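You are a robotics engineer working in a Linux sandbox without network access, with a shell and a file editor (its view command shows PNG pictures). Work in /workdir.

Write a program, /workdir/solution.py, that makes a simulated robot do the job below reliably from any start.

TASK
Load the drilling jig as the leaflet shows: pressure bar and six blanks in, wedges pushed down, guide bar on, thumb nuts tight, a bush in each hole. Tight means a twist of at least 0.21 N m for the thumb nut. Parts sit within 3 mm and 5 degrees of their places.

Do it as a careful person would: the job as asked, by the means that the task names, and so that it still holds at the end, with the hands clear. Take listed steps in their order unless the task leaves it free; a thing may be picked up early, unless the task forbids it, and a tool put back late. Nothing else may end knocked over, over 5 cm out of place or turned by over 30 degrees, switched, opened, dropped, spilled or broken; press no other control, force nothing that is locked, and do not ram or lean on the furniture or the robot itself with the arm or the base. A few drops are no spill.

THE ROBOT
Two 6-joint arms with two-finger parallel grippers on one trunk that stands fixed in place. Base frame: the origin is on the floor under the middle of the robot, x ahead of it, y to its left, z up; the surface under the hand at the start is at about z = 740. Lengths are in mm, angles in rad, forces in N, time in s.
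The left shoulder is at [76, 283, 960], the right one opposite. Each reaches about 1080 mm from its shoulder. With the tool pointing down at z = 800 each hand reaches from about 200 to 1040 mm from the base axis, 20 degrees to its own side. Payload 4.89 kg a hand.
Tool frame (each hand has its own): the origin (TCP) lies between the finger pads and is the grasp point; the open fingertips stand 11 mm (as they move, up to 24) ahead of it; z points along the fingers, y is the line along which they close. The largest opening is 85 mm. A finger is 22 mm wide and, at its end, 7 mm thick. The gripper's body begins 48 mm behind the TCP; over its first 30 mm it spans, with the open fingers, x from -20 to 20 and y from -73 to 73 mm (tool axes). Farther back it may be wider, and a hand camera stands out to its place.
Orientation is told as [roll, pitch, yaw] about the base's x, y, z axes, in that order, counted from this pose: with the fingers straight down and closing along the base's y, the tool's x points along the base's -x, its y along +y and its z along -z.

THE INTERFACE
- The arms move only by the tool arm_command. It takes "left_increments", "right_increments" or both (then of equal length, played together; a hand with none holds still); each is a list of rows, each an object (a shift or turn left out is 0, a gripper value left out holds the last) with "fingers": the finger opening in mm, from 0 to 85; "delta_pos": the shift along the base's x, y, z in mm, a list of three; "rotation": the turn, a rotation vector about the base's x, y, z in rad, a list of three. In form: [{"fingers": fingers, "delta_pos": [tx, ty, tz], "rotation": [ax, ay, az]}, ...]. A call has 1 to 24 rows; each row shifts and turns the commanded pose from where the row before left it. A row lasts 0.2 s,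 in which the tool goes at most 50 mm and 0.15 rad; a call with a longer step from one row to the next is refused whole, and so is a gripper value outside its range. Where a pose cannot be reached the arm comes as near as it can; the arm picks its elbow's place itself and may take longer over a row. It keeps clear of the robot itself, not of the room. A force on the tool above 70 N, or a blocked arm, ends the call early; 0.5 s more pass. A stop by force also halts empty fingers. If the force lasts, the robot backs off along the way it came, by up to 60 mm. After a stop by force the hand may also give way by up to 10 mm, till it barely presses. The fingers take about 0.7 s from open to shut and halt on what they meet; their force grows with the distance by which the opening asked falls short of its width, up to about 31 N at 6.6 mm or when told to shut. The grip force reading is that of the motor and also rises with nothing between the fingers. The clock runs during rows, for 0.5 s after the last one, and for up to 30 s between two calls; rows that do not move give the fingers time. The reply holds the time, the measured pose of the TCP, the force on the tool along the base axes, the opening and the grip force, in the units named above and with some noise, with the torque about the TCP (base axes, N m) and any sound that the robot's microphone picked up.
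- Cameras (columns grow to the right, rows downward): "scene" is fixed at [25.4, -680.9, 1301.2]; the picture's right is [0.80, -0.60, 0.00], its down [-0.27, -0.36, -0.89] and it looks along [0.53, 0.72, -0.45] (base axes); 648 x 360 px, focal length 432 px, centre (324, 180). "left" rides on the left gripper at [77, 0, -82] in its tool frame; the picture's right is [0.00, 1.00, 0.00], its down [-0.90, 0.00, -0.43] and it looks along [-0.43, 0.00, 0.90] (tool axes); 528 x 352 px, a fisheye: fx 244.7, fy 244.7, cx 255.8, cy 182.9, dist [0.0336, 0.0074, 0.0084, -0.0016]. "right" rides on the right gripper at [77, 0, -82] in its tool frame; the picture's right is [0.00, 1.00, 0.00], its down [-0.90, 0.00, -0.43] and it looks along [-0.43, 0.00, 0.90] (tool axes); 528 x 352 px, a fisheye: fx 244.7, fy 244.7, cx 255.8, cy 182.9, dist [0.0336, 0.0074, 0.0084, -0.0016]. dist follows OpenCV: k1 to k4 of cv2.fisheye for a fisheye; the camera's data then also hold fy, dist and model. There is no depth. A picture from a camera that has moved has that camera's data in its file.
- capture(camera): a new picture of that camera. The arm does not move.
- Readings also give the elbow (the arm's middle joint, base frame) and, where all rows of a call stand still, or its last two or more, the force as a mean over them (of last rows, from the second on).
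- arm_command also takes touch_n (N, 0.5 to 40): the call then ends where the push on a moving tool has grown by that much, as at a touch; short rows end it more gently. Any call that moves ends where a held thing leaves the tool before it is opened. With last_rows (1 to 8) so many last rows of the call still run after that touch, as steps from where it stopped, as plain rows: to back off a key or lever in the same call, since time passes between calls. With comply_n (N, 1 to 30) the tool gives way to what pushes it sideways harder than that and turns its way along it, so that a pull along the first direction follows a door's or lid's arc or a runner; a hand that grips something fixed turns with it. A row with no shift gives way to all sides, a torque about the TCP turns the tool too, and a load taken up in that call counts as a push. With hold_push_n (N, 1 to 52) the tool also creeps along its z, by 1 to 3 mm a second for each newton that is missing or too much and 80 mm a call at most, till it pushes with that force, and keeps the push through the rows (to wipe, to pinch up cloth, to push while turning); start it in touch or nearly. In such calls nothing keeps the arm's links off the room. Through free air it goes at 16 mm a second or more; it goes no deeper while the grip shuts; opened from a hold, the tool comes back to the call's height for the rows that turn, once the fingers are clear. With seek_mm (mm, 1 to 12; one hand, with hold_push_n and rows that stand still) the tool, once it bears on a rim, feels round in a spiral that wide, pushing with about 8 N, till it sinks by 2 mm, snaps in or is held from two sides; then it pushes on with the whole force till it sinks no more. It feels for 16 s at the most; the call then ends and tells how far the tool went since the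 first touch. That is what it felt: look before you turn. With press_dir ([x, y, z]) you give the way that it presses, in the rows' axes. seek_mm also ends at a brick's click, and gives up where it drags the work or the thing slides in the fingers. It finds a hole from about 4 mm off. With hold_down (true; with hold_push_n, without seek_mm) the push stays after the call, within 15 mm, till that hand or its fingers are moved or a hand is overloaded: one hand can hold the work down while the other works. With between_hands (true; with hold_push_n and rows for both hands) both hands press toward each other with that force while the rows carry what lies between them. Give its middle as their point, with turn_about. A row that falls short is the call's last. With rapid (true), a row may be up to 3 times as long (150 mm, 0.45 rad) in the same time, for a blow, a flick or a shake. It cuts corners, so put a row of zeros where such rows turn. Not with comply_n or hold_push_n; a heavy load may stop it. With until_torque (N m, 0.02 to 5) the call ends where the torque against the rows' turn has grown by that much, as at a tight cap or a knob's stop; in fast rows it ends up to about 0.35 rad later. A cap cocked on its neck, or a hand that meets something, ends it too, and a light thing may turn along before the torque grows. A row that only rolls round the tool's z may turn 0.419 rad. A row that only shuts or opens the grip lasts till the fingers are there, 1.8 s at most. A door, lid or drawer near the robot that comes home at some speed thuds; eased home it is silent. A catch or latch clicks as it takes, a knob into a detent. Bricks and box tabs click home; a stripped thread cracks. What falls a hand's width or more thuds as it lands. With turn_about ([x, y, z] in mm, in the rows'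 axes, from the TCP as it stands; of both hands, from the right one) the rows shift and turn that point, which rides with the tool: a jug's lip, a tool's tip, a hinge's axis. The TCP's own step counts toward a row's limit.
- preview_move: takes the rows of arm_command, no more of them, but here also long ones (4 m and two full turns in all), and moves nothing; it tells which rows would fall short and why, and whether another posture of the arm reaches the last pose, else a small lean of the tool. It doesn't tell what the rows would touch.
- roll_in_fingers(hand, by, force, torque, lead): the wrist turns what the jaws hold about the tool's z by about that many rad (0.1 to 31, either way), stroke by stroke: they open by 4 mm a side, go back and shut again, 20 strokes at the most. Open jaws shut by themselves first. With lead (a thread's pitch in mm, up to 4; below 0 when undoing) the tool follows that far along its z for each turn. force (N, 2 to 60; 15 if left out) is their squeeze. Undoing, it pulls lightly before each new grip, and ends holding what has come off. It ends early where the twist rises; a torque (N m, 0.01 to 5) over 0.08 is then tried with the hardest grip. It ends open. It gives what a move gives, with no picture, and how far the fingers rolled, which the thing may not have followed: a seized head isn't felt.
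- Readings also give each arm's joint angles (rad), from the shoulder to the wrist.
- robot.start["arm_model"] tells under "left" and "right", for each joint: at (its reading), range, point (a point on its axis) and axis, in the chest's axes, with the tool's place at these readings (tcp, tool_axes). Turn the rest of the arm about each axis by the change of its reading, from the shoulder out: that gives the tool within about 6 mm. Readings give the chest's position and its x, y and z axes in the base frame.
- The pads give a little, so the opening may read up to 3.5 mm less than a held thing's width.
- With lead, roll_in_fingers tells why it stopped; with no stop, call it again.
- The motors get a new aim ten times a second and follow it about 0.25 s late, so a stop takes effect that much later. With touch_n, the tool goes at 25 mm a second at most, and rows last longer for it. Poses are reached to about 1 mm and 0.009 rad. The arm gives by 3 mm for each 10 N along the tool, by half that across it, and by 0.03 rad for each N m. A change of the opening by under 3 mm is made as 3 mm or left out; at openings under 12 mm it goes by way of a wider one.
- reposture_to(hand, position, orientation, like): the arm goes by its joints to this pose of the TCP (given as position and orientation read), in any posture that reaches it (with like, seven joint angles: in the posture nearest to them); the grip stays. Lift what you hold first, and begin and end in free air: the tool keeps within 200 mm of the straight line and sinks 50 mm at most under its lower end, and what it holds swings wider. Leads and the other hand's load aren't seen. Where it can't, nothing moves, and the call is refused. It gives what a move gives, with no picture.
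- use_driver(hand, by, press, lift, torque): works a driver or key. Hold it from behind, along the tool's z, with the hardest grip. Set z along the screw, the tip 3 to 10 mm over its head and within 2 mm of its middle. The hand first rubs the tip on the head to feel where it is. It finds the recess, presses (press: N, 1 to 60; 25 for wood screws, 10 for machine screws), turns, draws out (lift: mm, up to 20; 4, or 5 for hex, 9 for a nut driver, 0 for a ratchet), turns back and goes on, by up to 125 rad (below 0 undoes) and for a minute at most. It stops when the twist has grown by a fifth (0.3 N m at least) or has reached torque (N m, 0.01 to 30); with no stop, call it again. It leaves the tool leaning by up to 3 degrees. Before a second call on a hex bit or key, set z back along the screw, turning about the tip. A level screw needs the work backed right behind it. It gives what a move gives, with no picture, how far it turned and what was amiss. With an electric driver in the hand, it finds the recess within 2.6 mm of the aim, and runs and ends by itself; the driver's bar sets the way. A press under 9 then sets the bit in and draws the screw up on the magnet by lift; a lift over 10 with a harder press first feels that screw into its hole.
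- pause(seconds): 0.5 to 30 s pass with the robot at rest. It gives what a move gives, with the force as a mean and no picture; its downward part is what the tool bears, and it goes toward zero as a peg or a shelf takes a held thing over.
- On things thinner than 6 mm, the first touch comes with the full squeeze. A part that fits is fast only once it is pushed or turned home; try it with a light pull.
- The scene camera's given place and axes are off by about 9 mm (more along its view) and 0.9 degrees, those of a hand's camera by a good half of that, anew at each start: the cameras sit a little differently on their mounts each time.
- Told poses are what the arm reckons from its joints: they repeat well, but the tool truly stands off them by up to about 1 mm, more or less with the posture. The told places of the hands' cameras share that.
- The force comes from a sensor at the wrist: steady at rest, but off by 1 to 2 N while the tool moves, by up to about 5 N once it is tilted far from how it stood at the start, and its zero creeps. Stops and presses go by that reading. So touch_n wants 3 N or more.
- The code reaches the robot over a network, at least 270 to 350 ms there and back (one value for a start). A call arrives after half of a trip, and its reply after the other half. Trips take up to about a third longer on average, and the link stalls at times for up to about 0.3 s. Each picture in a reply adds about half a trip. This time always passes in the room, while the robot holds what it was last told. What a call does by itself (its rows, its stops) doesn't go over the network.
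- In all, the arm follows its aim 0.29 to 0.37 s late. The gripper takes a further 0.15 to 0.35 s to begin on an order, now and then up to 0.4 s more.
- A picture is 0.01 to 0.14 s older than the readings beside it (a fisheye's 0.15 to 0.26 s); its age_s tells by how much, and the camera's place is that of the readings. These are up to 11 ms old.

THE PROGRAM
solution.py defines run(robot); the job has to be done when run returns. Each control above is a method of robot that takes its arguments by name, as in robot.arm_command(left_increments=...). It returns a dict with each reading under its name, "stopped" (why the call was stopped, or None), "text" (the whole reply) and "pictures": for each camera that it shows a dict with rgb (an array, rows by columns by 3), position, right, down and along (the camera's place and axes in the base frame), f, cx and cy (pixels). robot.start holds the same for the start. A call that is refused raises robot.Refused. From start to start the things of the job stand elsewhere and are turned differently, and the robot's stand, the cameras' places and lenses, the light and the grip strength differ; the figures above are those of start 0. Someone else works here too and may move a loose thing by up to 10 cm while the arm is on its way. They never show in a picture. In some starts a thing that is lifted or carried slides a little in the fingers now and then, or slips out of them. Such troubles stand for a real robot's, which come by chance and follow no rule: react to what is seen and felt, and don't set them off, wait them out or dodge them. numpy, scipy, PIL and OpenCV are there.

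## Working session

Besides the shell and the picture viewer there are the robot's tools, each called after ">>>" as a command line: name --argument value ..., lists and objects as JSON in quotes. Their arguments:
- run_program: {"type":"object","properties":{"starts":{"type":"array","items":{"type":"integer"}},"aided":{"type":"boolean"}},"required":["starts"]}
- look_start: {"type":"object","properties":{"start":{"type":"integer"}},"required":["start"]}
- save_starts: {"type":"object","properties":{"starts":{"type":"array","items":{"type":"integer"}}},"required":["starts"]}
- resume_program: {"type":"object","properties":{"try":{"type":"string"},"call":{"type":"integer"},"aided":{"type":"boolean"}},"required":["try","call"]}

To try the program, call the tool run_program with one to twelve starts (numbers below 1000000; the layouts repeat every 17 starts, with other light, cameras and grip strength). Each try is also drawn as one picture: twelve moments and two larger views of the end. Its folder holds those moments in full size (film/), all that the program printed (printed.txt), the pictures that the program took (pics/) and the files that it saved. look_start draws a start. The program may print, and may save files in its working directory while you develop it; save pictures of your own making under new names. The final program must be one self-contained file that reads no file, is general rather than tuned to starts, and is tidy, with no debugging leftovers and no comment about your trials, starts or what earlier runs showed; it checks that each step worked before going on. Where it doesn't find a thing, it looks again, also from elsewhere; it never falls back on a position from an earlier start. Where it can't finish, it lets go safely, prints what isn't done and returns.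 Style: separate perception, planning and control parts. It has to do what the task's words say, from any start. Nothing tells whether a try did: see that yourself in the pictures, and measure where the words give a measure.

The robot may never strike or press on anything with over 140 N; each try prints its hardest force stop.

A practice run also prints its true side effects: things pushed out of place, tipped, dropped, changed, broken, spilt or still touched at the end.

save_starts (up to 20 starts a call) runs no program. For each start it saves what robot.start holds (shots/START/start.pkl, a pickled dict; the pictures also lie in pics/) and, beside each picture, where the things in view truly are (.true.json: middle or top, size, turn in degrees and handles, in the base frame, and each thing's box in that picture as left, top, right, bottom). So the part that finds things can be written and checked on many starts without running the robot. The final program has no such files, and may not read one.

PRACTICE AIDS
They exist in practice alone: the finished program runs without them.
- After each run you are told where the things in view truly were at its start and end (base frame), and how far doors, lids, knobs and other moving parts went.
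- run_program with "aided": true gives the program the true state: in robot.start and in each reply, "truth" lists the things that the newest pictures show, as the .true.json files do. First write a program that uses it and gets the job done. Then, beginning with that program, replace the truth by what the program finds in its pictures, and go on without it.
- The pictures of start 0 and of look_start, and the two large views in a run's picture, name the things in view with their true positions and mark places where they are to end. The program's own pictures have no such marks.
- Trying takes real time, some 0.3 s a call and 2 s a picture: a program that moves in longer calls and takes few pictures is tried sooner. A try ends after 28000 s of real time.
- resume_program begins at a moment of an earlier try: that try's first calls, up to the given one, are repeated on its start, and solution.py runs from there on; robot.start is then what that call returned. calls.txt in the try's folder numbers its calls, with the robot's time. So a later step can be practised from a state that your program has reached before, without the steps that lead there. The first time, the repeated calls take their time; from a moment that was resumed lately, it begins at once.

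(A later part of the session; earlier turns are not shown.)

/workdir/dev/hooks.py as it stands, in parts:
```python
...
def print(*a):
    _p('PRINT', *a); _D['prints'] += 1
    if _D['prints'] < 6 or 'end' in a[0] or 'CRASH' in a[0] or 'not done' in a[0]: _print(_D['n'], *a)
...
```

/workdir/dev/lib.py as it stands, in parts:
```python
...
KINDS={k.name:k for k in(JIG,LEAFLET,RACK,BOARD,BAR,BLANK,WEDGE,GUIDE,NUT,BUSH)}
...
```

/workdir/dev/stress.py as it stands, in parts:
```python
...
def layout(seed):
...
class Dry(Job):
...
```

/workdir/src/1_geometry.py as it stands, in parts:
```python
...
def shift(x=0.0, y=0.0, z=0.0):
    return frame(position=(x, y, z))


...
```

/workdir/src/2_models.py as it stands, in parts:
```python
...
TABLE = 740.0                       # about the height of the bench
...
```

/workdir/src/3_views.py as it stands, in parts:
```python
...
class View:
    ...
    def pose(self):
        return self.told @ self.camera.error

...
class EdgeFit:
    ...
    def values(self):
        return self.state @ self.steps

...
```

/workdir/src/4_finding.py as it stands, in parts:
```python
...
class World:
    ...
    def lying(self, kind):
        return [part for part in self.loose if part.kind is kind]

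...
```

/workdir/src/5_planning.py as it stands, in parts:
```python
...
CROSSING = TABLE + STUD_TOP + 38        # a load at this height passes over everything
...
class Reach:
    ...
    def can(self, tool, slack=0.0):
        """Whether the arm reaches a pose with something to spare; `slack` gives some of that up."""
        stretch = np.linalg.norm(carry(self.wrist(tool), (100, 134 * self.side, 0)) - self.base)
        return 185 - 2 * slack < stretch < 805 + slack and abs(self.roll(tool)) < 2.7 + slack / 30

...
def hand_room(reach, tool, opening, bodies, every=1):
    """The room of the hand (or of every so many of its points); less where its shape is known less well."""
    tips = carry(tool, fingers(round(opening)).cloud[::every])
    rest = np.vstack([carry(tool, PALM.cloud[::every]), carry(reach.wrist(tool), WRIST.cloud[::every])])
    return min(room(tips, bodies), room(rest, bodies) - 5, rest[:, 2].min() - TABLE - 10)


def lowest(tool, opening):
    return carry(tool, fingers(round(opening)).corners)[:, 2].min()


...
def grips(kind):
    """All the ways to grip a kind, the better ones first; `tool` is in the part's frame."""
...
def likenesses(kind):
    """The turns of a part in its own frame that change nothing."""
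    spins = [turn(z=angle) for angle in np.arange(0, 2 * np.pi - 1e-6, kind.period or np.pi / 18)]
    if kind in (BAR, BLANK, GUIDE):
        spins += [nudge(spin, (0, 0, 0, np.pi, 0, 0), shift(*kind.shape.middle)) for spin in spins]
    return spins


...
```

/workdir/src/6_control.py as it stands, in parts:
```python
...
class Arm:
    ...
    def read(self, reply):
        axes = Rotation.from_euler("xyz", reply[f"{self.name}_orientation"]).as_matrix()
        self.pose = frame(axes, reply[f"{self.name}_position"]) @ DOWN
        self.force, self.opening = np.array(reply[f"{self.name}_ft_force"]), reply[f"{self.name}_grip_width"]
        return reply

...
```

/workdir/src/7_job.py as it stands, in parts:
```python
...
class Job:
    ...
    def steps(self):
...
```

```bash
cd /workdir; python3 dev/dbg_shove.py 303 350 322 2>&1 | grep -v left | head -70; python3 -c "
import cv2,numpy as np
ims=[cv2.resize(cv2.imread(f'/tmp/sh{s}.png'),None,fx=.62,fy=.62,interpolation=cv2.INTER_AREA) for s in (156,257,265,71,303,350)]
cv2.imwrite('/tmp/sh.png',np.vstack([np.hstack(ims[:3]),np.hstack(ims[3:])]))"
```

```text
303 bush in place there is no room to grip the bush ['moved guid']
   right [ 1. -0.] .....
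   right [0.93 0.38] xxxxx
   right [0.71 0.7 ] xxxxx
   right [0.39 0.92] xxxxx
   right [0. 1.] xxxxx
   right [-0.38  0.93] xxxxx
   right [-0.7   0.71] xxxxx
   right [-0.92  0.39] xxxxx
   right [-1.  0.] gg...
   right [-0.93 -0.38] ggxxx
   right [-0.71 -0.7 ] gggxx
   right [-0.39 -0.92] ggggg
   right [-0. -1.] .gggg
   right [ 0.38 -0.93] .gggg
   right [ 0.7  -0.71] .gggg
   right [ 0.92 -0.39] ...g.
350 bush in place there is no room to grip the bush ['moved bush']
   right [0.13 0.99] xxxxx
   right [-0.26  0.96] xxxxx
   right [-0.61  0.79] .xxxx
   right [-0.87  0.5 ] .xxxx
   right [-0.99  0.13] gg.xx
   right [-0.96 -0.26] gggxx
   right [-0.79 -0.61] ggggx
   right [-0.5  -0.87] ggggx
   right [-0.13 -0.99] ggggg
   right [ 0.26 -0.96] ggggg
   right [ 0.61 -0.79] ggggg
   right [ 0.87 -0.5 ] gggg.
   right [ 0.99 -0.13] .....
   right [0.96 0.26] ..xxx
   right [0.79 0.61] .xxxx
   right [0.5  0.87] xxxxx
322 bush in place the bush is not to be brought to the jig ['aside thum', 'aside thum', 'aside bush', 'SHOVE bush [ -6. 135.   0.]', 'aside bush', 'moved guid', 'aside bush', 'aside bush', 'aside bush', 'aside bush', 'aside bush', 'aside bush']
   right [1. 0.] Bxxxx
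   right [0.92 0.38] Bxxxx
   right [0.71 0.71] BBxxx
   right [0.38 0.92] BBBgx
   right [0. 1.] BBBBB
   right [-0.38  0.92] BBBBB
   right [-0.71  0.71] BBBBB
   right [-0.92  0.38] BBBBB
   right [-1.  0.] BBBBB
   right [-0.92 -0.38] BBBBB
   right [-0.71 -0.71] BBBBB
   right [-0.38 -0.92] BBBBB
   right [-0. -1.] BBBBB
   right [ 0.38 -0.92] BBBBB
   right [ 0.71 -0.71] BBxxx
   right [ 0.92 -0.38] Bxxxx
   right [1. 0.] BBBBB
   right [0.92 0.38] BBBBB
   right [0.71 0.71] BBBBB
   right [0.38 0.92] BBBBB
   right [0. 1.] BBBBB
   right [-0.38  0.92] BBBBB
   right [-0.71  0.71] BBBBB
   right [-0.92  0.38] BBggg
   right [-1.  0.] BBggg
   right [-0.92 -0.38] BBggg
   right [-0.71 -0.71] BBggg
   right [-0.38 -0.92] BBBgg
   right [-0. -1.] BBBBB
   right [ 0.38 -0.92] BBBBB
   right [ 0.71 -0.71] BBBBB
   right [ 0.92 -0.38] BBBBB
   right [1. 0.] BBBBB
   right [0.92 0.38] BBBBB
   right [0.71 0.71] BBBxx
```

```bash
cd /workdir; cat src/1_geometry.py src/2_models.py
```

```text
"""Load the drilling jig: pressure bar, blanks, wedges, guide bar, thumb nuts and bushes.

Sections: geometry, the things of the job, perception, planning, control, the job.
Lengths are in mm, angles in rad, forces in N; a pose is a 4 x 4 matrix in the base frame.
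"""
import itertools
from collections import namedtuple
from dataclasses import dataclass, field, replace
from functools import cached_property, lru_cache, partial

import cv2
import numpy as np
from scipy.spatial.transform import Rotation


class Trouble(Exception):
    """A step did not work."""


# ======================================================================================
# Geometry
# ======================================================================================

def frame(axes=np.eye(3), position=(0, 0, 0)):
    pose = np.eye(4)
    pose[:3, :3], pose[:3, 3] = axes, position
    return pose


def shift(x=0.0, y=0.0, z=0.0):
    return frame(position=(x, y, z))


def turn(x=0.0, y=0.0, z=0.0):
    """The pose of a rotation vector."""
    return twisted((0, 0, 0, x, y, z))


def inverse(pose):
    return frame(pose[:3, :3].T, -pose[:3, :3].T @ pose[:3, 3])


def carry(pose, points):
    return np.asarray(points, float) @ pose[:3, :3].T + pose[:3, 3]


def rotation_vector(axes):
    return Rotation.from_matrix(axes).as_rotvec()


def twisted(twist):
    """The pose of a shift (twist[:3]) and a rotation vector (twist[3:])."""
    return frame(cv2.Rodrigues(np.array(twist[3:], float))[0], twist[:3])


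def nudge(pose, twist, about):
    """The pose shifted and turned by a twist, in and about the frame `about`."""
    return about @ twisted(twist) @ inverse(about) @ pose


def unit(vectors):
    return vectors / (np.linalg.norm(vectors, axis=-1, keepdims=True) + 1e-12)


def angle_between(a, b):
    return float(np.arccos(np.clip(unit(np.asarray(a, float)) @ unit(np.asarray(b, float)), -1, 1)))


def wrap(angle):
    return (angle + np.pi) % (2 * np.pi) - np.pi


# A convex piece spans two rings of corners. Its style tells which edges show: all of them
# ("flat"), the rims and the outline ("round"), or only the upper rim ("hole").
Piece = namedtuple("Piece", "low high style", defaults=["flat"])


def rectangle(xs, ys, z):
    (x0, x1), (y0, y1) = sorted(xs), sorted(ys)
    return np.array([[x0, y0, z], [x1, y0, z], [x1, y1, z], [x0, y1, z]], float)


def ring(radius, z, x=0.0, y=0.0, corners=24):
    angles = (np.arange(corners) + 0.5) * 2 * np.pi / corners
    return np.c_[x + radius * np.cos(angles), y + radius * np.sin(angles), np.full(corners, z)]


def box(xs, ys, zs):
    return Piece(rectangle(xs, ys, zs[0]), rectangle(xs, ys, zs[1]))


def drum(radius, zs, x=0.0, y=0.0):
    return Piece(ring(radius, zs[0], x, y), ring(radius, zs[1], x, y), "round")


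def hole(radius, z, x=0.0, y=0.0):
    """The rim of a hole in a level face; a face at z <= 0 looks down."""
    lift = 0.01 if z > 0 else -0.01
    return Piece(ring(radius, z - lift, x, y), ring(radius, z + lift, x, y), "hole")


def _spread(start, end, step):
    """Fractions that put points about `step` apart between two points."""
    count = max(1, int(round(np.linalg.norm(end - start) / step)))
    return (np.arange(count)[:, None] + 0.5) / count


def _plane(corners, inside):
    middle = corners.mean(0)
    normal = unit(np.cross(corners - middle, np.roll(corners, -1, 0) - middle).sum(0))
    normal *= np.sign(normal @ (middle - inside))
    return np.r_[normal, normal @ middle]


class Shape:
    """A solid of convex pieces, with points spread along its edges and over its faces."""

    def __init__(self, pieces, step=1.5):
        self.pieces, self.step = pieces, step
        self.solids = [piece for piece in pieces if piece.style != "hole"]
        self.corners = np.vstack([np.vstack(piece[:2]) for piece in pieces])
        self.middle = (self.corners.min(0) + self.corners.max(0)) / 2
        self.size = np.ptp(self.corners, axis=0)
        self.radius = np.linalg.norm(self.corners - self.middle, axis=1).max()
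        self.faces = [self._faces(piece) for piece in self.solids]
        self.planes = np.vstack(self.faces)
        self.first_plane = np.cumsum([0] + [len(faces) for faces in self.faces[:-1]])

    @staticmethod
    def _faces(piece):
        """The planes of a piece: its two caps, then its sides."""
        low, high = piece[:2]
        sides = np.stack([low, np.roll(low, -1, 0), np.roll(high, -1, 0), high], 1)
        inside = (low.mean(0) + high.mean(0)) / 2
        return np.array([_plane(corners, inside) for corners in [low, high, *sides]])

    @cached_property
    def edges(self):
        """Edge points: place, direction, the two faces that meet there, and whether it is smooth."""
        rows = []
        for piece in self.pieces:
            (low, high, style), faces = piece, self._faces(piece)
            for i in range(len(low)):
                side, before = faces[2 + i], faces[2 + (i - 1) % len(low)]
                j = (i + 1) % len(low)
                lines = [(high[i], high[j], faces[1], faces[1] if style == "hole" else side, False)]
                if style != "hole":
                    lines += [(low[i], low[j], faces[0], side, False),
                              (low[i], high[i], side, before, style == "round")]
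                for start, end, *meeting in lines:
                    rows += [(start + t * (end - start), unit(end - start), *meeting)
                             for t in _spread(start, end, self.step)]
        return [np.array(column) for column in zip(*rows)]

    @cached_property
    def skin(self):
        """Points on the faces, with their outward normals."""
        points, normals = [], []
        for (low, high, _), faces in zip(self.solids, self.faces):
            for i in range(len(low)):
                j = (i + 1) % len(low)
                patches = [(low[i], low[j], low.mean(0), low.mean(0), faces[0]),
                           (high[i], high[j], high.mean(0), high.mean(0), faces[1]),
                           (low[i], low[j], high[i], high[j], faces[2 + i])]
                for a, b, c, d, plane in patches:
                    for t in _spread((a + b) / 2, (c + d) / 2, 2 * self.step):
                        start, end = a + t * (c - a), b + t * (d - b)
                        points.append(start + _spread(start, end, 2 * self.step) * (end - start))
                        normals.append(np.tile(plane[:3], (len(points[-1]), 1)))
        return np.vstack(points), np.vstack(normals)

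    @cached_property
    def cloud(self):
        """Points all over it."""
        return np.vstack([self.corners, self.edges[0][~self.edges[4]], self.skin[0]])

    def hides(self, points, eye):
        """Which points the solid hides from the eye (both in its own frame)."""
        hidden = np.zeros(len(points), bool)
        sight = points - eye
        along = np.clip(sight @ (self.middle - eye) / (sight ** 2).sum(1), 0, 1)
        near = np.linalg.norm(eye + along[:, None] * sight - self.middle, axis=1) < self.radius
        if near.any():
            normals, offsets = self.planes[:, :3], self.planes[:, 3] - 0.15
            at_eye, at_point = normals @ eye - offsets, points[near] @ normals.T - offsets
            crossing = at_eye / (at_eye - at_point + 1e-12)
            enter = np.where(at_eye > 0, np.where(at_point > 0, 2, crossing), 0)
            leave = np.where((at_point > 0) & (at_eye <= 0), crossing, 1)
            hidden[near] = (np.maximum.reduceat(enter, self.first_plane, 1)
                            < np.minimum.reduceat(leave, self.first_plane, 1)).any(1)
        return hidden

    def distance(self, points):
        """How far points (in the solid's frame) lie outside it, at the least."""
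        heights = points @ self.planes[:, :3].T - self.planes[:, 3]
        return np.maximum.reduceat(heights, self.first_plane, 1).min(1)


# ======================================================================================
# The things of the job
# ======================================================================================

TABLE = 740.0                       # about the height of the bench
BENCH = ((290, 1000), (-600, 480))  # the part of the bench on which the job's things may lie

# The jig's frame lies on the bench midway between the studs: x along the row of pockets,
# y toward the back wall. A part's frame lies in the middle of its foot as it sits in the jig.
FLOOR, STOP_TOP, POST_TOP, STUD_TOP = 20.0, 49.5, 140.4, 165.0
POCKETS = (-85, -51, -17, 17, 51, 85)
STUDS = (-135.1, 135.1)
NOTCHES = (-51, 51)
GUIDE_TOP = POST_TOP + 16
SHANK = 15.5
SLOTS, SLOT_FLOOR = list(itertools.product((-28, 28), (-72, -24, 24, 72))), 6.0
BOARD_HOLES = list(itertools.product((-50, 0, 50), (-25, 25)))


def _jig():
    pieces = [box((-157.5, 157.5), (-68.1, 39.7), (0, FLOOR)), box((-112, 112), (11.5, 31.5), (FLOOR, 80))]
    for side, stud, notch in zip((-1, 1), STUDS, NOTCHES):
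        pieces += [box((121.3 * side, 148.6 * side), (-16, 15.6), (FLOOR, POST_TOP)),
                   drum(4, (POST_TOP, STUD_TOP), stud),
                   box((108.5 * side, 119.4 * side), (-41, -9), (FLOOR, STOP_TOP)),
                   box((notch - 23.8, notch - 13.2), (-60.7, -34.2), (FLOOR, 69.5)),
                   box((notch + 13.2, notch + 23.8), (-60.7, -34.2), (FLOOR, 69.5)),
                   Piece(rectangle((notch - 13.2, notch + 13.2), (-60.7, -36), FLOOR),
                         rectangle((notch - 13.2, notch + 13.2), (-60.7, -41.2), 69.5))]
    for x in range(-102, 103, 34):
        pieces += [box((x - 8.9, x + 8.9), (-8.8, 11.5), (FLOOR, 48)),
                   Piece(rectangle((x - 8.9, x + 8.9), (-8.8, 11.5), 48),
                         rectangle((x - 6.9, x + 6.9), (-8.8, 11.5), 50))]
    return Shape(pieces, step=3)


def fingertip(opening):
    """How far the fingertips stand ahead of the TCP."""
    return np.sqrt(57.5 ** 2 - (opening / 2 - 5.7) ** 2) - 33


@lru_cache(maxsize=None)
def fingers(opening):
    """The fingers with their linkage, in the tool's frame."""
    inner, tip, knuckle = opening / 2, fingertip(opening), 64.5 + 0.11 * opening
    pieces = [box((-20, 20), (-38, 38), (-70, -49))]
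    for side in (-1, 1):
        def section(x, near, far, z):
            return rectangle((-x, x), (side * near, side * far), z)
        pieces += [Piece(section(11, inner, inner + 7.5, tip - 38), section(11, inner, inner + 7.5, tip)),
                   Piece(section(11, inner, inner + 15, tip - 38), section(11, inner, inner + 14.5, tip - 8)),
                   Piece(section(14, inner, inner + 32, tip - 56), section(14, inner, inner + 32, tip - 37)),
                   Piece(section(20, 2, knuckle, -68), section(20, inner, inner + 32, tip - 46)),
                   Piece(section(20, 2, knuckle, -80), section(20, 2, knuckle, -68))]
    return Shape(pieces, step=3.5)


PALM = Shape([box((-17, 17), (-64, 64), (-100, -80)), box((-22, 22), (-42, 42), (-105, -70)),
              box((38, 100), (-18, 18), (-130, -75)), box((-56, -30), (-20, 20), (-120, -75)),
              drum(39, (-200, -100)), drum(48, (-310, -195))], step=6)
WRIST = Shape([box((40, 160), (-190, 190), (-55, 55))], step=10)

# A colour is a range of redness, blueness and brightness, each against the bench (View.tints).
GREEN = ((-1, -0.24), (-0.1, 0.25), (-3, 0.3))
ORANGE = ((0.2, 2), (-1, -0.05), (-3, 1))
SILVER = ((-0.3, -0.07), (0.06, 0.5), (-0.3, 2))
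STEEL = ((-0.3, -0.06), (0.06, 0.5), (-3, 0.1))
BRASS = ((-0.25, 0.6), (-3, -0.18), (-2, 1))
PALE = ((-0.25, 0.1), (-0.25, 0.15), (0.12, 2))
BROWN = ((0.05, 0.6), (-0.3, 0.15), (-3, -0.2))
DARK = ((-0.12, 0.25), (-0.2, 0.15), (-3, -0.35))

UPRIGHT, UPSIDE_DOWN = np.eye(4), turn(x=np.pi)
ON_X_FACE, ON_Y_FACE = turn(y=np.pi / 2), turn(x=np.pi / 2)


@dataclass(frozen=True, eq=False)
class Kind:
    """A sort of thing.

    `rests` are the ways in which it can lie, and turned by `period` it looks the same. It is found
    by the colour and outline of its `marks`, or else of its whole shape, `sink` under their top.
    A `plain` one has that colour on all sides.
    """
    name: str
    shape: Shape
    colour: tuple
    rests: tuple = (UPRIGHT,)
    period: float = np.pi
    marks: Shape = None
    sink: float = 0.0
    plain: bool = False

    def resting(self, rest, x=0.0, y=0.0, yaw=0.0, height=TABLE):
        """Its pose with the middle over (x, y), lying on a level surface."""
        middle, lowest = carry(rest, self.shape.middle), carry(rest, self.shape.corners)[:, 2].min()
        return shift(x, y, height) @ turn(z=yaw) @ shift(-middle[0], -middle[1], -lowest) @ rest


JIG = Kind("jig", _jig(), GREEN, marks=Shape([box((-157.5, 157.5), (-68.1, 39.7), (0, FLOOR))]))
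LEAFLET = Kind("leaflet", Shape([Piece(rectangle((0, 280), (-213.5, 213.5), 0),
                                       rectangle((139, 141), (-213.5, 213.5), 277))], step=5),
               SILVER, marks=Shape([box((0, 24), (-213.5, 213.5), (0, 1))]))
RACK = Kind("rack", Shape([box((-52, 52), (-98, 98), (0, 31))], step=3), PALE,
            marks=Shape([box((x - 7.5, x + 7.5), (y - 11.5, y + 11.5), (0, 120 + SLOT_FLOOR)) for x, y in SLOTS]))
BOARD = Kind("bush board", Shape([box((-68, 68), (-42, 42), (0, 18))]
                                 + [hole(6.9, 18, *place) for place in BOARD_HOLES], step=2),
             DARK, marks=Shape([drum(6.9, (0, 18), *place) for place in BOARD_HOLES]))
BAR = Kind("pressure bar", Shape([box((-107.5, 107.5), (-9, 9), (0, 50))], step=2), ORANGE, (UPRIGHT, ON_Y_FACE),
           plain=True)
BLANK = Kind("blank", Shape([box((-7.5, 7.5), (-11.5, 11.5), (0, 120))]), PALE, (UPRIGHT, ON_X_FACE, ON_Y_FACE))
WEDGE = Kind("wedge", Shape([Piece(rectangle((-12.5, 12.5), (-3.85, 3.85), 0), rectangle((-12.5, 12.5), (-8, 8), 80))]),
             BROWN, (ON_X_FACE, turn(x=np.pi / 2 - 0.052)))
GUIDE = Kind("guide bar", Shape([box((-152, 152), (-15, 15), (0, 16))]
                                + [hole(6.25, z, x) for x in POCKETS for z in (0, 16)]
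                                + [hole(4.45, z, x) for x in STUDS for z in (0, 16)], step=2),
             SILVER, (UPRIGHT, ON_Y_FACE), plain=True)
NUT = Kind("thumb nut", Shape([drum(9.5, (0, 8)), Piece(ring(16.1, 8, corners=8), ring(16.1, 20, corners=8)),
                               hole(4.4, 0), hole(4.4, 20)], step=1),
           STEEL, (UPRIGHT, UPSIDE_DOWN, ON_Y_FACE), np.pi / 4, sink=2, plain=True)
BUSH = Kind("bush", Shape([drum(6, (0, SHANK)), drum(9, (SHANK, 26)), hole(4.25, 0), hole(4.25, 26)], step=1),
            BRASS, (UPRIGHT, UPSIDE_DOWN, turn(x=np.radians(77))), 0.0, sink=6, plain=True)


@dataclass(eq=False)
class Body:
    """One thing: where it was last seen, how surely, and whether that was from close by."""
    kind: Kind
    pose: np.ndarray
    score: float = 0.0
    checked: bool = False

    @property
    def upright(self):
        return self.pose[2, 2] > 0.95

    @property
    def shape(self):
        return self.kind.shape

    @property
    def middle(self):
        return carry(self.pose, self.shape.middle)

    def reversed(self):
        """The same thing, turned the other way round on the spot."""
        pivot = carry(self.pose, (self.kind.marks or self.shape).middle)
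        return Body(self.kind, nudge(self.pose, (0, 0, 0, 0, 0, np.pi), shift(*pivot)))

    def distance(self, points):
        return self.shape.distance(carry(inverse(self.pose), points))


@dataclass(frozen=True, eq=False)
class Seat:
    """Where a part goes, in the jig's frame.

    It is sighted at `entry` above that, can meet something from `mouth` on, is lowered till it bears
    `touch`, and counts as put in once it is `slack` above its place or less.
    """
    kind: Kind
    x: float
    y: float
    z: float
    entry: float
    mouth: float
    touch: float = 5.0
    slack: float = 3.0

    def pose(self, jig):
        return jig.pose @ shift(self.x, self.y, self.z)


BAR_SEAT = Seat(BAR, 0, -23.5, FLOOR, 62, 50, slack=6)
BLANK_SEATS = [Seat(BLANK, x, -1.2, FLOOR, 72, 60, touch=8, slack=6) for x in POCKETS[::-1]]
WEDGE_SEATS = [Seat(WEDGE, x, -35.3, FLOOR + 6, 72, 44, slack=25) for x in NOTCHES[::-1]]
GUIDE_SEAT = Seat(GUIDE, 0, 0, POST_TOP, 37, STUD_TOP - POST_TOP, touch=8, slack=21)
NUT_SEATS = [Seat(NUT, x, 0, GUIDE_TOP, 22, STUD_TOP - GUIDE_TOP, slack=10) for x in STUDS]
BUSH_SEATS = [Seat(BUSH, x, 0, GUIDE_TOP - SHANK, 28, SHANK, slack=6.5) for x in POCKETS]
SEATS = [BAR_SEAT, *BLANK_SEATS, *WEDGE_SEATS, GUIDE_SEAT, *NUT_SEATS, *BUSH_SEATS]
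```

View /tmp/sh.png

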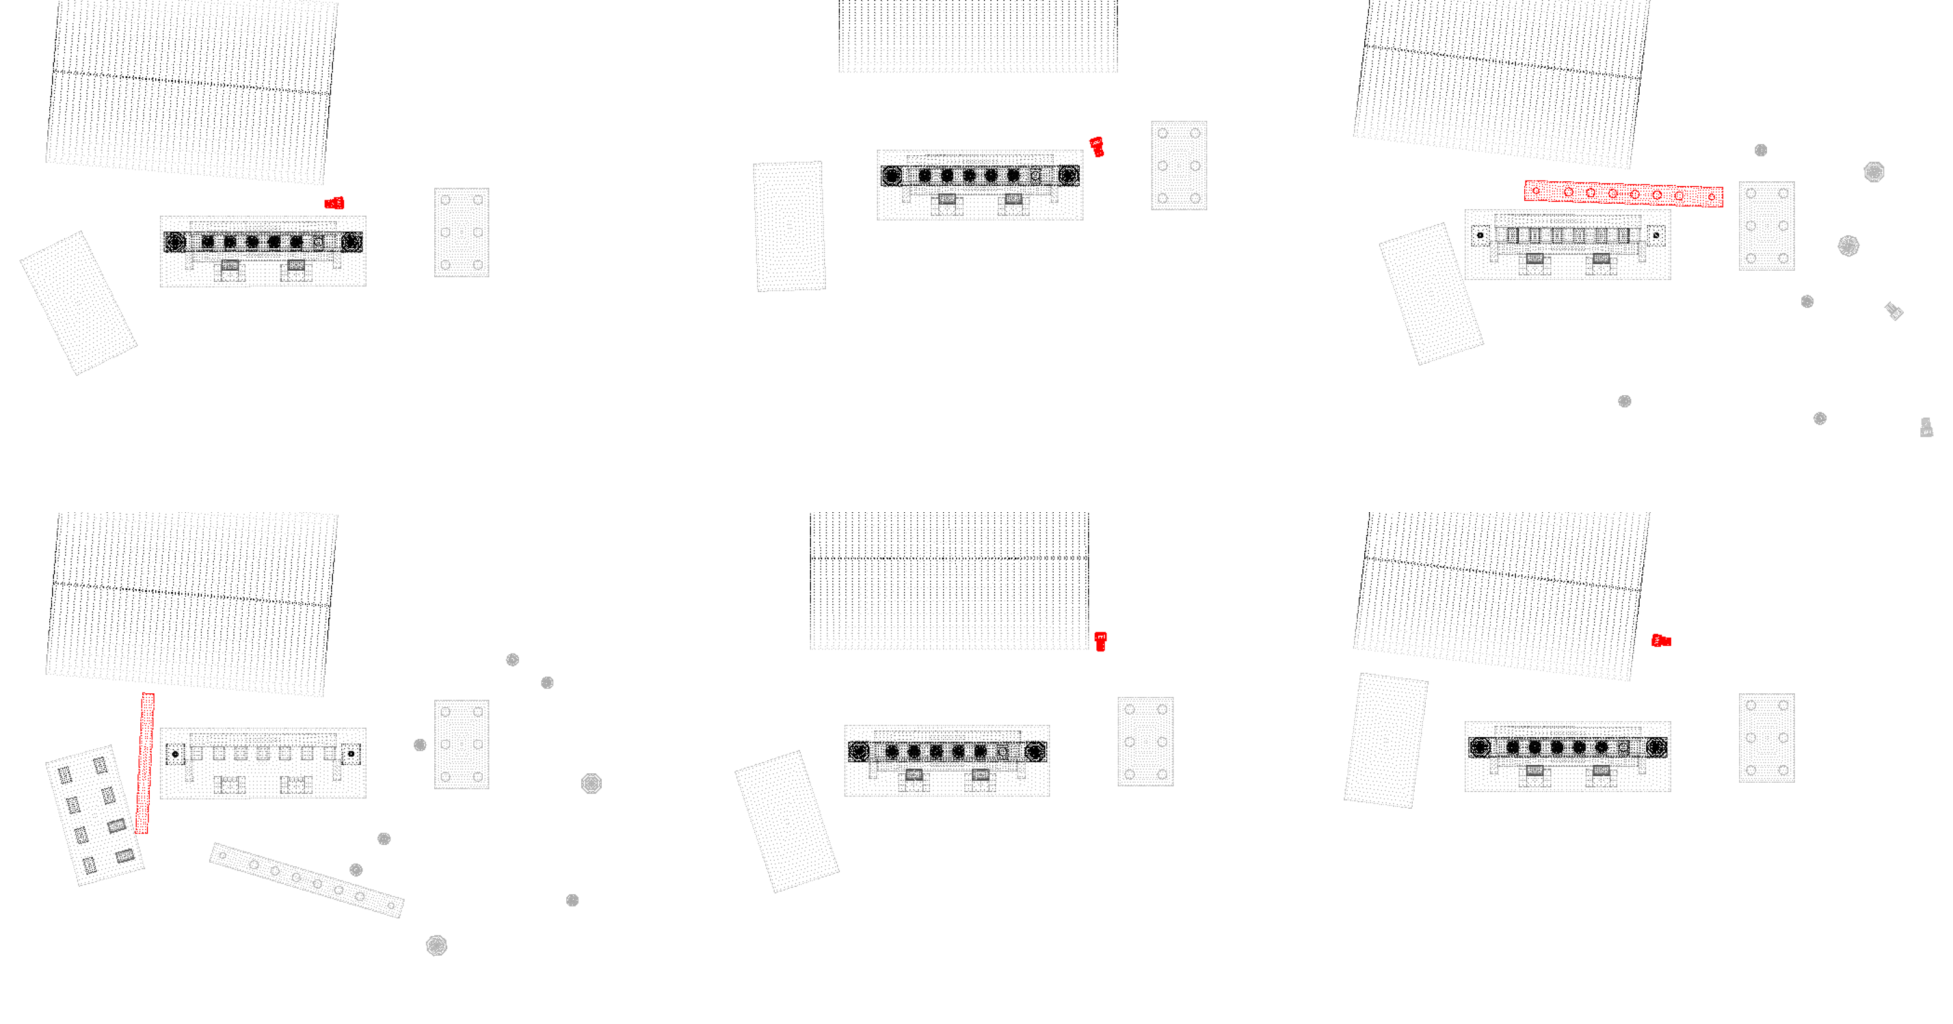

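```bash
cd /workdir; grep -h SHOVE /tmp/s1.txt /tmp/s2.txt | cut -c1-260; cat src/3_views.py
```

```text
322 FAIL bush in place: the bush is not to be brought to the jig [506. -36.] up1.0 gap58 [ 391. -299.] up1.0 gap185 [ 597. -358.] up1.0 gap73 [ 442. -496.] up1.0 gap185 [530. 220.] up0.2 gap27 ['aside thum', 'aside thum', 'aside bush', 'SHOVE bush [ -6. 135.  
482 ok ['aside thum', 'aside thum', 'SHOVE bush [ 3. 95.  0.]', 'aside bush', 'aside bush', 'moved guid'] 15s


# ======================================================================================
# Perception: pictures, and shapes fitted to their edges
# ======================================================================================

SCATTER = np.vstack([np.zeros(12), np.random.default_rng(0).normal(size=(1500, 12))])


def told_pose(picture):
    axes = np.array([picture["right"], picture["down"], picture["along"]]).T
    return frame(Rotation.from_matrix(axes).as_matrix(), picture["position"])


def sample(image, pixels, interpolation=cv2.INTER_LINEAR):
    pixels = pixels.astype(np.float32)
    return cv2.remap(image, pixels[..., 0], pixels[..., 1], interpolation)


def level_grid(area, pitch, height):
    xs, ys = np.meshgrid(*(np.arange(low, high, pitch) for low, high in area))
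    return np.dstack([xs, ys, np.full(xs.shape, height)])


def edge_field(image, floor):
    """Edges as vectors of the doubled angle: about 1 long where the slope is well over `floor`."""
    across, down = (np.atleast_3d(cv2.Scharr(image, cv2.CV_32F, *order)) / 32 for order in ((1, 0), (0, 1)))
    xx, yy, xy = ((a * b).mean(2) for a, b in ((across, across), (down, down), (across, down)))
    return np.dstack([xx - yy, 2 * xy]) / (xx + yy + floor ** 2)[..., None]


def doubled(normals):
    x, y = normals[..., 0], normals[..., 1]
    return np.stack([x * x - y * y, 2 * x * y], -1)


class Camera:
    """A hand's camera: where it is told to sit on the tool, and how far it truly sits off that."""

    def __init__(self, picture, tool):
        self.mount = inverse(tool) @ told_pose(picture)
        self.error = np.eye(4)
        self.calibrated = False
        self.bench_tint = None


class View:
    """One picture of a hand's fisheye camera."""

    def __init__(self, picture, camera, opening):
        self.camera, self.opening, self.told = camera, opening, told_pose(picture)
        self.tool = self.told @ inverse(camera.mount)
        self.focal = np.array([picture["f"], picture["fy"]])
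        self.centre = np.array([picture["cx"], picture["cy"]]) - 0.5
        self.bend = np.r_[1, picture["dist"]][::-1]
        self.rgb = picture["rgb"]
        self.image = cv2.GaussianBlur(self.rgb.astype(np.float32) / 255, (0, 0), 0.7)
        self.light, self.colours = self.image ** 2.2, {}
        self.mask_hand()

    @property
    def pose(self):
        return self.told @ self.camera.error

    def pixels(self, points):
        """Where points of the camera's frame show."""
        off_axis = np.hypot(points[..., 0], points[..., 1]) + 1e-9
        angle = np.minimum(np.arctan2(off_axis, points[..., 2]), 1.6)
        reach = angle * np.polyval(self.bend, angle ** 2) / off_axis
        return points[..., :2] * reach[..., None] * self.focal + self.centre

    def project(self, points):
        return self.pixels(carry(inverse(self.pose), points))

    def silhouette(self, shape, pose):
        """The pixels that a shape covers."""
        mask, relative = np.zeros(self.rgb.shape[:2], np.uint8), inverse(self.pose) @ pose
        for low, high, _ in shape.solids:
            points = carry(relative, np.linspace(low, high, 5).reshape(-1, 3))
            cv2.fillConvexPoly(mask, cv2.convexHull(np.rint(self.pixels(points)).astype(np.int32)), 1)
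        return mask

    def besides(self, bodies):
        """The pixels that show the room, less these bodies."""
        return np.prod([self.clear] + [1 - self.silhouette(body.shape, body.pose) for body in bodies], 0, np.uint8)

    def mask_hand(self):
        """Marks the pixels that show the room, not the hand or the lens's rim."""
        hand = self.silhouette(fingers(round(self.opening)), self.tool)
        margin = 5 if self.camera.calibrated else 20
        rows, columns = np.indices(hand.shape)
        clear = ((cv2.distanceTransform(1 - hand, cv2.DIST_L2, 3) > margin)
                 & (np.hypot(columns - self.centre[0], rows - self.centre[1]) < 255))
        self.clear = np.pad(clear[4:-4, 4:-4], 4).astype(np.uint8)

    def shows(self, pixels):
        columns, rows = np.clip(np.rint(pixels), 0, np.array(self.clear.shape[::-1]) - 1).astype(int).T
        return self.clear[rows, columns] > 0

    @cached_property
    def grain(self):
        """The slope that grain and texture give in this picture."""
        slope = np.hypot(*np.gradient(self.image.mean(2)))
        return max(float(np.median(slope[self.clear > 0])), 0.002)

    @cached_property
    def edges(self):
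        return edge_field(self.image, 3 * self.grain)

    @cached_property
    def tints(self):
        """Redness, blueness and brightness of each pixel, as logarithms over those of the bench."""
        red, green, blue = np.moveaxis(np.log(self.image + 0.03), 2, 0)
        tints = np.dstack([red - green, blue - green, (red + green + blue) / 3])
        spots = self.project(level_grid(BENCH, 10, TABLE).reshape(-1, 3))
        seen = sample(tints, spots[None, self.shows(spots)])[0]
        if self.camera.bench_tint is None:
            self.camera.bench_tint = np.median(seen[:, :2], axis=0)
        bench = seen[np.argsort(np.linalg.norm(seen[:, :2] - self.camera.bench_tint, axis=1))[:len(seen) // 4 + 1]]
        return (tints - np.r_[self.camera.bench_tint, np.median(bench[:, 2])]).astype(np.float32)

    def coloured(self, colour):
        """How surely each pixel has this colour."""
        if colour not in self.colours:
            low, high = np.array(colour, np.float32).T
            inside = np.minimum(self.tints - low, high - self.tints) / np.float32((0.08, 0.08, 0.15))
            self.colours[colour] = np.clip(inside.min(2) + 0.5, 0, 1)
        return self.colours[colour]

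    def colour_edges(self, colour):
        return edge_field(self.coloured(colour), 0.08)

    def unhidden(self, shape, relative, points, others):
        """Which points of a shape, posed relative to the camera, the picture shows."""
        in_camera = carry(relative, points)
        seen = self.shows(self.pixels(in_camera))
        for blocker, pose in [(shape, relative)] + [(body.shape, inverse(self.pose) @ body.pose) for body in others]:
            back = inverse(pose)
            seen[seen] = ~blocker.hides(carry(back, in_camera[seen]), back[:3, 3])
        return seen

    def outline(self, shape, relative, others):
        """The edge points of a shape that show, their normals in the picture, and their weights."""
        points, directions, face_a, face_b, smooth = shape.edges
        eye = inverse(relative)[:3, 3]
        front_a, front_b = (face[:, :3] @ eye > face[:, 3] for face in (face_a, face_b))
        chosen = np.flatnonzero(np.where(smooth, front_a ^ front_b, front_a | front_b))
        chosen = chosen[self.unhidden(shape, relative, points[chosen], others)]
        points = points[chosen]
        steps = (self.pixels(carry(relative, points + shape.step * directions[chosen]))
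                 - self.pixels(carry(relative, points)))
        return points, unit(steps[:, ::-1] * (-1, 1)), np.minimum(np.linalg.norm(steps, axis=1) / 3, 1)

    def surface(self, shape, relative, others):
        """Some points of a shape's faces that show, more of them where these face the camera."""
        points, normals = shape.skin
        facing = (unit(inverse(relative)[:3, 3] - points) * normals).sum(1)
        points = points[facing > np.linspace(0.1, 1, 7)[np.arange(len(points)) % 7]]
        points = points[::1 + len(points) // 120]
        return points[self.unhidden(shape, relative, points, others)]

    def nearest_edges(self, pixels, normals, reach):
        """How far along its normal each pixel's nearest clear edge lies, and how clear that is."""
        offsets = np.arange(-reach - 1, reach + 1.01, 0.5)
        along = normals[:, None, ::-1] * (1, -1)
        lines = pixels[:, None] + normals[:, None] * offsets[:, None]
        profiles = sum(sample(self.light, lines + side * along, cv2.INTER_CUBIC) for side in (-1, 0, 1)) / 3
        slopes = np.linalg.norm(profiles[:, 2:] - profiles[:, :-2], axis=2) / np.sqrt(3)
        before, slope, after, offsets = slopes[:, :-2], slopes[:, 1:-1], slopes[:, 2:], offsets[2:-2]
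        tone = np.maximum(profiles[:, 2:-2].mean(2), 0.02) ** 0.55
        clarity = np.minimum(slope / (2.2 * tone * 8 * self.grain), 1)
        merit = (slope >= before) * (slope > after) * (clarity > 0.2) * clarity
        best = np.arange(len(pixels)), (merit * np.exp(-(offsets / reach) ** 2)).argmax(1)
        fraction = (before - after)[best] / np.minimum((before - 2 * slope + after)[best], -1e-9)
        return offsets[best[1]] + 0.25 * np.clip(fraction, -1, 1), merit[best]


class EdgeFit:
    """Fits a thing to the edges of some views.

    `relative(values, view)` gives its pose in the view's camera; `doubt` tells how far from zero
    each of the values may be expected to lie; `others` are the bodies that may hide it.
    """

    def __init__(self, kind, views, relative, doubt, others=()):
        self.kind, self.shape, self.views, self.relative, self.others = kind, kind.shape, views, relative, others
        self.doubt = np.array(doubt, float)
        self.steps = np.diag(self.doubt)[self.doubt > 0]
        self.state = np.zeros(len(self.steps))

    @property
    def values(self):
        return self.state @ self.steps

    def _outlines(self):
        for view in self.views:
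            points, normals, weights = view.outline(self.shape, self.relative(self.values, view), self.others)
            if len(points) > 3:
                yield view, points, normals, weights

    def _motion(self, view, points):
        """Where the points show, and how that changes with the state."""
        places = [view.pixels(carry(self.relative(self.values + 1e-3 * step, view), points))
                  for step in [0, *self.steps]]
        return places[0], (np.stack(places[1:], -1) - places[0][..., None]) * 1e3

    def _colour_shares(self, tries):
        """How much of the surface has the thing's colour, for each of these changes of the state."""
        shares = [np.zeros((len(tries), 1))]
        for view in self.views:
            points = view.surface(self.shape, self.relative(self.values, view), self.others)
            if len(points):
                pixels, motion = self._motion(view, points)
                shares.append(sample(view.coloured(self.kind.colour), pixels + np.moveaxis(motion @ tries.T, -1, 0)))
        return np.hstack(shares).mean(1)

    def search(self, spread=1.0):
        """Goes to the state, of many scattered about, that agrees best with edges and colour."""
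        tries = SCATTER[:, :len(self.state)] * spread
        score, total = np.zeros(len(tries)), 1e-9
        for view, points, normals, weights in self._outlines():
            few = slice(None, None, 1 + len(points) // 150)
            pixels, motion = self._motion(view, points[few])
            blur = np.clip(0.12 * spread * np.linalg.norm(motion, axis=(1, 2)).mean(), 0.5, 4)
            field = sample(cv2.GaussianBlur(view.edges, (0, 0), blur), pixels + np.moveaxis(motion @ tries.T, -1, 0))
            score += (field * doubled(normals[few])).sum(2) @ weights[few] * few.step
            total += weights.sum()
        score /= total
        if self.kind.plain:
            score += 0.6 * self._colour_shares(tries)
        self.state += tries[np.argmax(score - 0.004 * ((self.state + tries) ** 2).sum(1))]
        return self

    def refine(self, reaches=(3, 2, 1.5)):
        """Draws the outline onto the nearest edges, looking less far each time."""
        for reach in reaches:
            rows = []
            for view, points, normals, weights in self._outlines():
                pixels, motion = self._motion(view, points)
                offsets, clarity = view.nearest_edges(pixels, normals, reach)
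                rows.append(((motion * normals[..., None]).sum(1), offsets, weights * clarity))
            if not rows:
                break
            slopes, offsets, weights = (np.concatenate(column) for column in zip(*rows))
            change = np.zeros(len(self.state))
            for _ in range(4):
                weighted = slopes.T * weights / (1 + ((offsets - slopes @ change) / (0.25 * reach)) ** 2)
                change = np.linalg.solve(weighted @ slopes + np.eye(len(change)), weighted @ offsets - self.state)
            self.state += change
        return self

    def support(self):
        """How well the views bear out the fit, from 0 to 1."""
        agreement, total = 0.0, 2.0
        for view, points, normals, weights in self._outlines():
            pixels = view.pixels(carry(self.relative(self.values, view), points))
            fields = [view.edges, view.colour_edges(self.kind.colour)] if self.kind.plain else [view.edges]
            along = [(sample(field, pixels[None])[0] * doubled(normals)).sum(1) for field in fields]
            agreement += np.max(along, axis=0) @ weights
            total += weights.sum()
        share = self._colour_shares(np.zeros((1, len(self.state))))[0] if self.kind.plain else 1
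        return float(agreement / total * min(0.3 + 1.4 * share, 1))
```

```bash
cd /workdir; grep -il drag runs/*/log.txt | head; cat > dev/dbg_grip.py <<'EOF'
import sys, collections
seeds=list(map(int,sys.argv[1:])); sys.argv=['x']
exec(open('/workdir/dev/stress.py').read().split("if __name__")[0])
for seed in seeds:
    j=Dry(layout(seed))
    for name,step in j.steps()[1:-1]:
        try: step()
        except Trouble as e:
            kind=next((k for k in KINDS.values() if k.name in name),None)
            print(seed,name,e,j.notes)
            for part in j.world.lying(kind):
                bodies=j.world.bodies(part); reach=j.right.reach
                for grip in grips(kind):
                    c=collections.Counter(); best=-99
                    for likeness in likenesses(kind):
                        tool=part.pose@likeness@grip.tool
                        lift=shift(z=CROSSING-TABLE)
                        if tool[2,2]>-.6: c['flat']+=1
                        elif abs(tool[2,1])>.24: c['axis']+=1
                        elif lowest(tool,grip.width)<TABLE+1: c['low']+=1
                        elif not (reach.can(tool) and reach.can(lift@tool)): c['reach']+=1
                        else:
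                            r=hand_room(reach,tool,grip.width+7,bodies); best=max(best,r); c['room']+=1
                    if set(c)-{'flat','axis'}: print('  ',grip.width,round(np.degrees(grip.lean)),round(grip.cost,2),dict(c),round(best,1))
            break
EOF
M=0 python3 dev/dbg_grip.py 257; python3 dev/dbg_grip.py 350
```

```text
runs/032_start56/log.txt
257 bush in place there is no room to grip the bush ['aside thum']
   18 26 0.64 {'flat': 31, 'axis': 2, 'low': 3} -99
   18 26 0.64 {'low': 3, 'axis': 2, 'flat': 31} -99
   18 31 0.66 {'flat': 29, 'axis': 4, 'low': 3} -99
   18 31 0.66 {'low': 3, 'axis': 4, 'flat': 29} -99
   18 38 0.7 {'flat': 27, 'axis': 6, 'low': 3} -99
   18 38 0.7 {'low': 3, 'axis': 6, 'flat': 27} -99
   18 45 0.74 {'flat': 25, 'axis': 8, 'low': 2, 'reach': 1} -99
   18 45 0.74 {'reach': 1, 'low': 2, 'axis': 8, 'flat': 25} -99
   18 26 0.74 {'flat': 31, 'axis': 2, 'low': 2, 'reach': 1} -99
   18 26 0.74 {'reach': 1, 'low': 2, 'axis': 2, 'flat': 31} -99
   18 31 0.76 {'flat': 29, 'axis': 4, 'low': 2, 'reach': 1} -99
   18 31 0.76 {'reach': 1, 'low': 2, 'axis': 4, 'flat': 29} -99
   18 52 0.77 {'flat': 25, 'axis': 8, 'low': 2, 'reach': 1} -99
   18 52 0.77 {'room': 1, 'low': 2, 'axis': 8, 'flat': 25} -1.2
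   18 38 0.8 {'flat': 27, 'axis': 6, 'low': 2, 'reach': 1} -99
   18 38 0.8 {'reach': 1, 'low': 2, 'axis': 6, 'flat': 27} -99
   18 90 0.8 {'flat': 25, 'axis': 8, 'reach': 3} -99
   18 90 0.8 {'room': 3, 'axis': 8, 'flat': 25} -10.4
   18 77 0.8 {'flat': 25, 'axis': 8, 'reach': 3} -99
   18 77 0.8 {'room': 3, 'axis': 8, 'flat': 25} -0.5
   18 128 0.8 {'flat': 33, 'low': 3} -99
   18 128 0.8 {'low': 3, 'flat': 33} -99
   18 45 0.84 {'flat': 25, 'axis': 8, 'reach': 3} -99
   18 45 0.84 {'reach': 3, 'axis': 8, 'flat': 25} -99
   18 52 0.87 {'flat': 25, 'axis': 8, 'reach': 3} -99
   18 52 0.87 {'room': 2, 'reach': 1, 'axis': 8, 'flat': 25} -0.4
   18 26 0.92 {'flat': 31, 'axis': 2, 'low': 3} -99
   18 26 0.92 {'low': 3, 'axis': 2, 'flat': 31} -99
   18 31 0.95 {'flat': 29, 'axis': 4, 'low': 2, 'reach': 1} -99
   18 31 0.95 {'reach': 1, 'low': 2, 'axis': 4, 'flat': 29} -99
   18 26 0.96 {'flat': 31, 'axis': 2, 'low': 2, 'reach': 1} -99
   18 26 0.96 {'reach': 1, 'low': 2, 'axis': 2, 'flat': 31} -99
   18 38 0.98 {'flat': 27, 'axis': 6, 'low': 2, 'reach': 1} -99
   18 38 0.98 {'reach': 1, 'low': 2, 'axis': 6, 'flat': 27} -99
   18 31 0.99 {'flat': 29, 'axis': 4, 'low': 2, 'reach': 1} -99
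   18 31 0.99 {'reach': 1, 'low': 2, 'axis': 4, 'flat': 29} -99
   18 45 1.02 {'flat': 25, 'axis': 8, 'low': 2, 'reach': 1} -99
   18 45 1.02 {'reach': 1, 'low': 2, 'axis': 8, 'flat': 25} -99
   18 38 1.02 {'flat': 27, 'axis': 6, 'reach': 3} -99
   18 38 1.02 {'reach': 3, 'axis': 6, 'flat': 27} -99
   18 52 1.06 {'flat': 25, 'axis': 8, 'reach': 3} -99
   18 52 1.06 {'reach': 2, 'axis': 8, 'flat': 25, 'room': 1} -11.2
   18 45 1.06 {'flat': 25, 'axis': 8, 'reach': 3} -99
   18 45 1.06 {'reach': 3, 'axis': 8, 'flat': 25} -99
   18 90 1.08 {'flat': 25, 'axis': 8, 'reach': 3} -99
   18 90 1.08 {'room': 3, 'axis': 8, 'flat': 25} -10.1
   18 77 1.08 {'flat': 25, 'axis': 8, 'reach': 3} -99
   18 77 1.08 {'room': 3, 'axis': 8, 'flat': 25} -0.4
   18 128 1.08 {'flat': 33, 'low': 3} -99
   18 128 1.08 {'low': 3, 'flat': 33} -99
   18 52 1.1 {'flat': 25, 'axis': 8, 'reach': 3} -99
   18 52 1.1 {'room': 2, 'reach': 1, 'axis': 8, 'flat': 25} 1.0
   26 0 2.0 {'room': 1, 'low': 10, 'flat': 25} -16.3
   26 180 2.8 {'flat': 25, 'low': 10, 'room': 1} -16.3
350 bush in place there is no room to grip the bush ['moved bush']
   18 26 0.64 {'flat': 31, 'axis': 2, 'low': 3} -99
   18 26 0.64 {'low': 3, 'axis': 2, 'flat': 31} -99
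   18 31 0.66 {'flat': 29, 'axis': 4, 'low': 3} -99
   18 31 0.66 {'low': 3, 'axis': 4, 'flat': 29} -99
   18 38 0.7 {'flat': 27, 'axis': 6, 'low': 3} -99
   18 38 0.7 {'low': 3, 'axis': 6, 'flat': 27} -99
   18 45 0.74 {'flat': 25, 'axis': 8, 'low': 2, 'reach': 1} -99
   18 45 0.74 {'reach': 1, 'low': 2, 'axis': 8, 'flat': 25} -99
   18 26 0.74 {'flat': 31, 'axis': 2, 'low': 2, 'reach': 1} -99
   18 26 0.74 {'reach': 1, 'low': 2, 'axis': 2, 'flat': 31} -99
   18 31 0.76 {'flat': 29, 'axis': 4, 'low': 2, 'reach': 1} -99
   18 31 0.76 {'reach': 1, 'low': 2, 'axis': 4, 'flat': 29} -99
   18 52 0.77 {'flat': 25, 'axis': 8, 'low': 2, 'room': 1} -57.1
   18 52 0.77 {'room': 1, 'low': 2, 'axis': 8, 'flat': 25} -50.3
   18 38 0.8 {'flat': 27, 'axis': 6, 'low': 2, 'reach': 1} -99
   18 38 0.8 {'reach': 1, 'low': 2, 'axis': 6, 'flat': 27} -99
   18 90 0.8 {'flat': 25, 'axis': 8, 'room': 3} -12.1
   18 90 0.8 {'room': 3, 'axis': 8, 'flat': 25} -3.3
   18 77 0.8 {'flat': 25, 'axis': 8, 'room': 3} -21.7
   18 77 0.8 {'room': 3, 'axis': 8, 'flat': 25} -21.6
   18 128 0.8 {'flat': 33, 'low': 3} -99
   18 128 0.8 {'low': 3, 'flat': 33} -99
   18 45 0.84 {'flat': 25, 'axis': 8, 'room': 1, 'reach': 2} -56.8
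   18 45 0.84 {'reach': 2, 'axis': 8, 'flat': 25, 'room': 1} -48.2
   18 52 0.87 {'flat': 25, 'axis': 8, 'room': 2, 'reach': 1} -52.0
   18 52 0.87 {'room': 2, 'reach': 1, 'axis': 8, 'flat': 25} -40.9
   18 26 0.92 {'flat': 31, 'axis': 2, 'low': 3} -99
   18 26 0.92 {'low': 3, 'axis': 2, 'flat': 31} -99
   18 31 0.95 {'flat': 29, 'axis': 4, 'low': 2, 'reach': 1} -99
   18 31 0.95 {'reach': 1, 'low': 2, 'axis': 4, 'flat': 29} -99
   18 26 0.96 {'flat': 31, 'axis': 2, 'low': 2, 'reach': 1} -99
   18 26 0.96 {'reach': 1, 'low': 2, 'axis': 2, 'flat': 31} -99
   18 38 0.98 {'flat': 27, 'axis': 6, 'low': 2, 'reach': 1} -99
   18 38 0.98 {'reach': 1, 'low': 2, 'axis': 6, 'flat': 27} -99
   18 31 0.99 {'flat': 29, 'axis': 4, 'low': 2, 'reach': 1} -99
   18 31 0.99 {'reach': 1, 'low': 2, 'axis': 4, 'flat': 29} -99
   18 45 1.02 {'flat': 25, 'axis': 8, 'low': 2, 'reach': 1} -99
   18 45 1.02 {'reach': 1, 'low': 2, 'axis': 8, 'flat': 25} -99
   18 38 1.02 {'flat': 27, 'axis': 6, 'reach': 3} -99
   18 38 1.02 {'reach': 3, 'axis': 6, 'flat': 27} -99
   18 52 1.06 {'flat': 25, 'axis': 8, 'room': 2, 'reach': 1} -52.4
   18 52 1.06 {'room': 2, 'reach': 1, 'axis': 8, 'flat': 25} -41.4
   18 45 1.06 {'flat': 25, 'axis': 8, 'room': 1, 'reach': 2} -56.8
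   18 45 1.06 {'reach': 2, 'axis': 8, 'flat': 25, 'room': 1} -47.5
   18 90 1.08 {'flat': 25, 'axis': 8, 'room': 3} -11.0
   18 90 1.08 {'room': 3, 'axis': 8, 'flat': 25} -2.9
   18 77 1.08 {'flat': 25, 'axis': 8, 'room': 3} -20.6
   18 77 1.08 {'room': 3, 'axis': 8, 'flat': 25} -20.5
   18 128 1.08 {'flat': 33, 'low': 3} -99
   18 128 1.08 {'low': 3, 'flat': 33} -99
   18 52 1.1 {'flat': 25, 'axis': 8, 'room': 2, 'reach': 1} -51.2
   18 52 1.1 {'room': 2, 'reach': 1, 'axis': 8, 'flat': 25} -40.2
   26 0 2.0 {'room': 1, 'low': 10, 'flat': 25} -4.5
   26 180 2.8 {'flat': 25, 'low': 10, 'room': 1} -4.5
```

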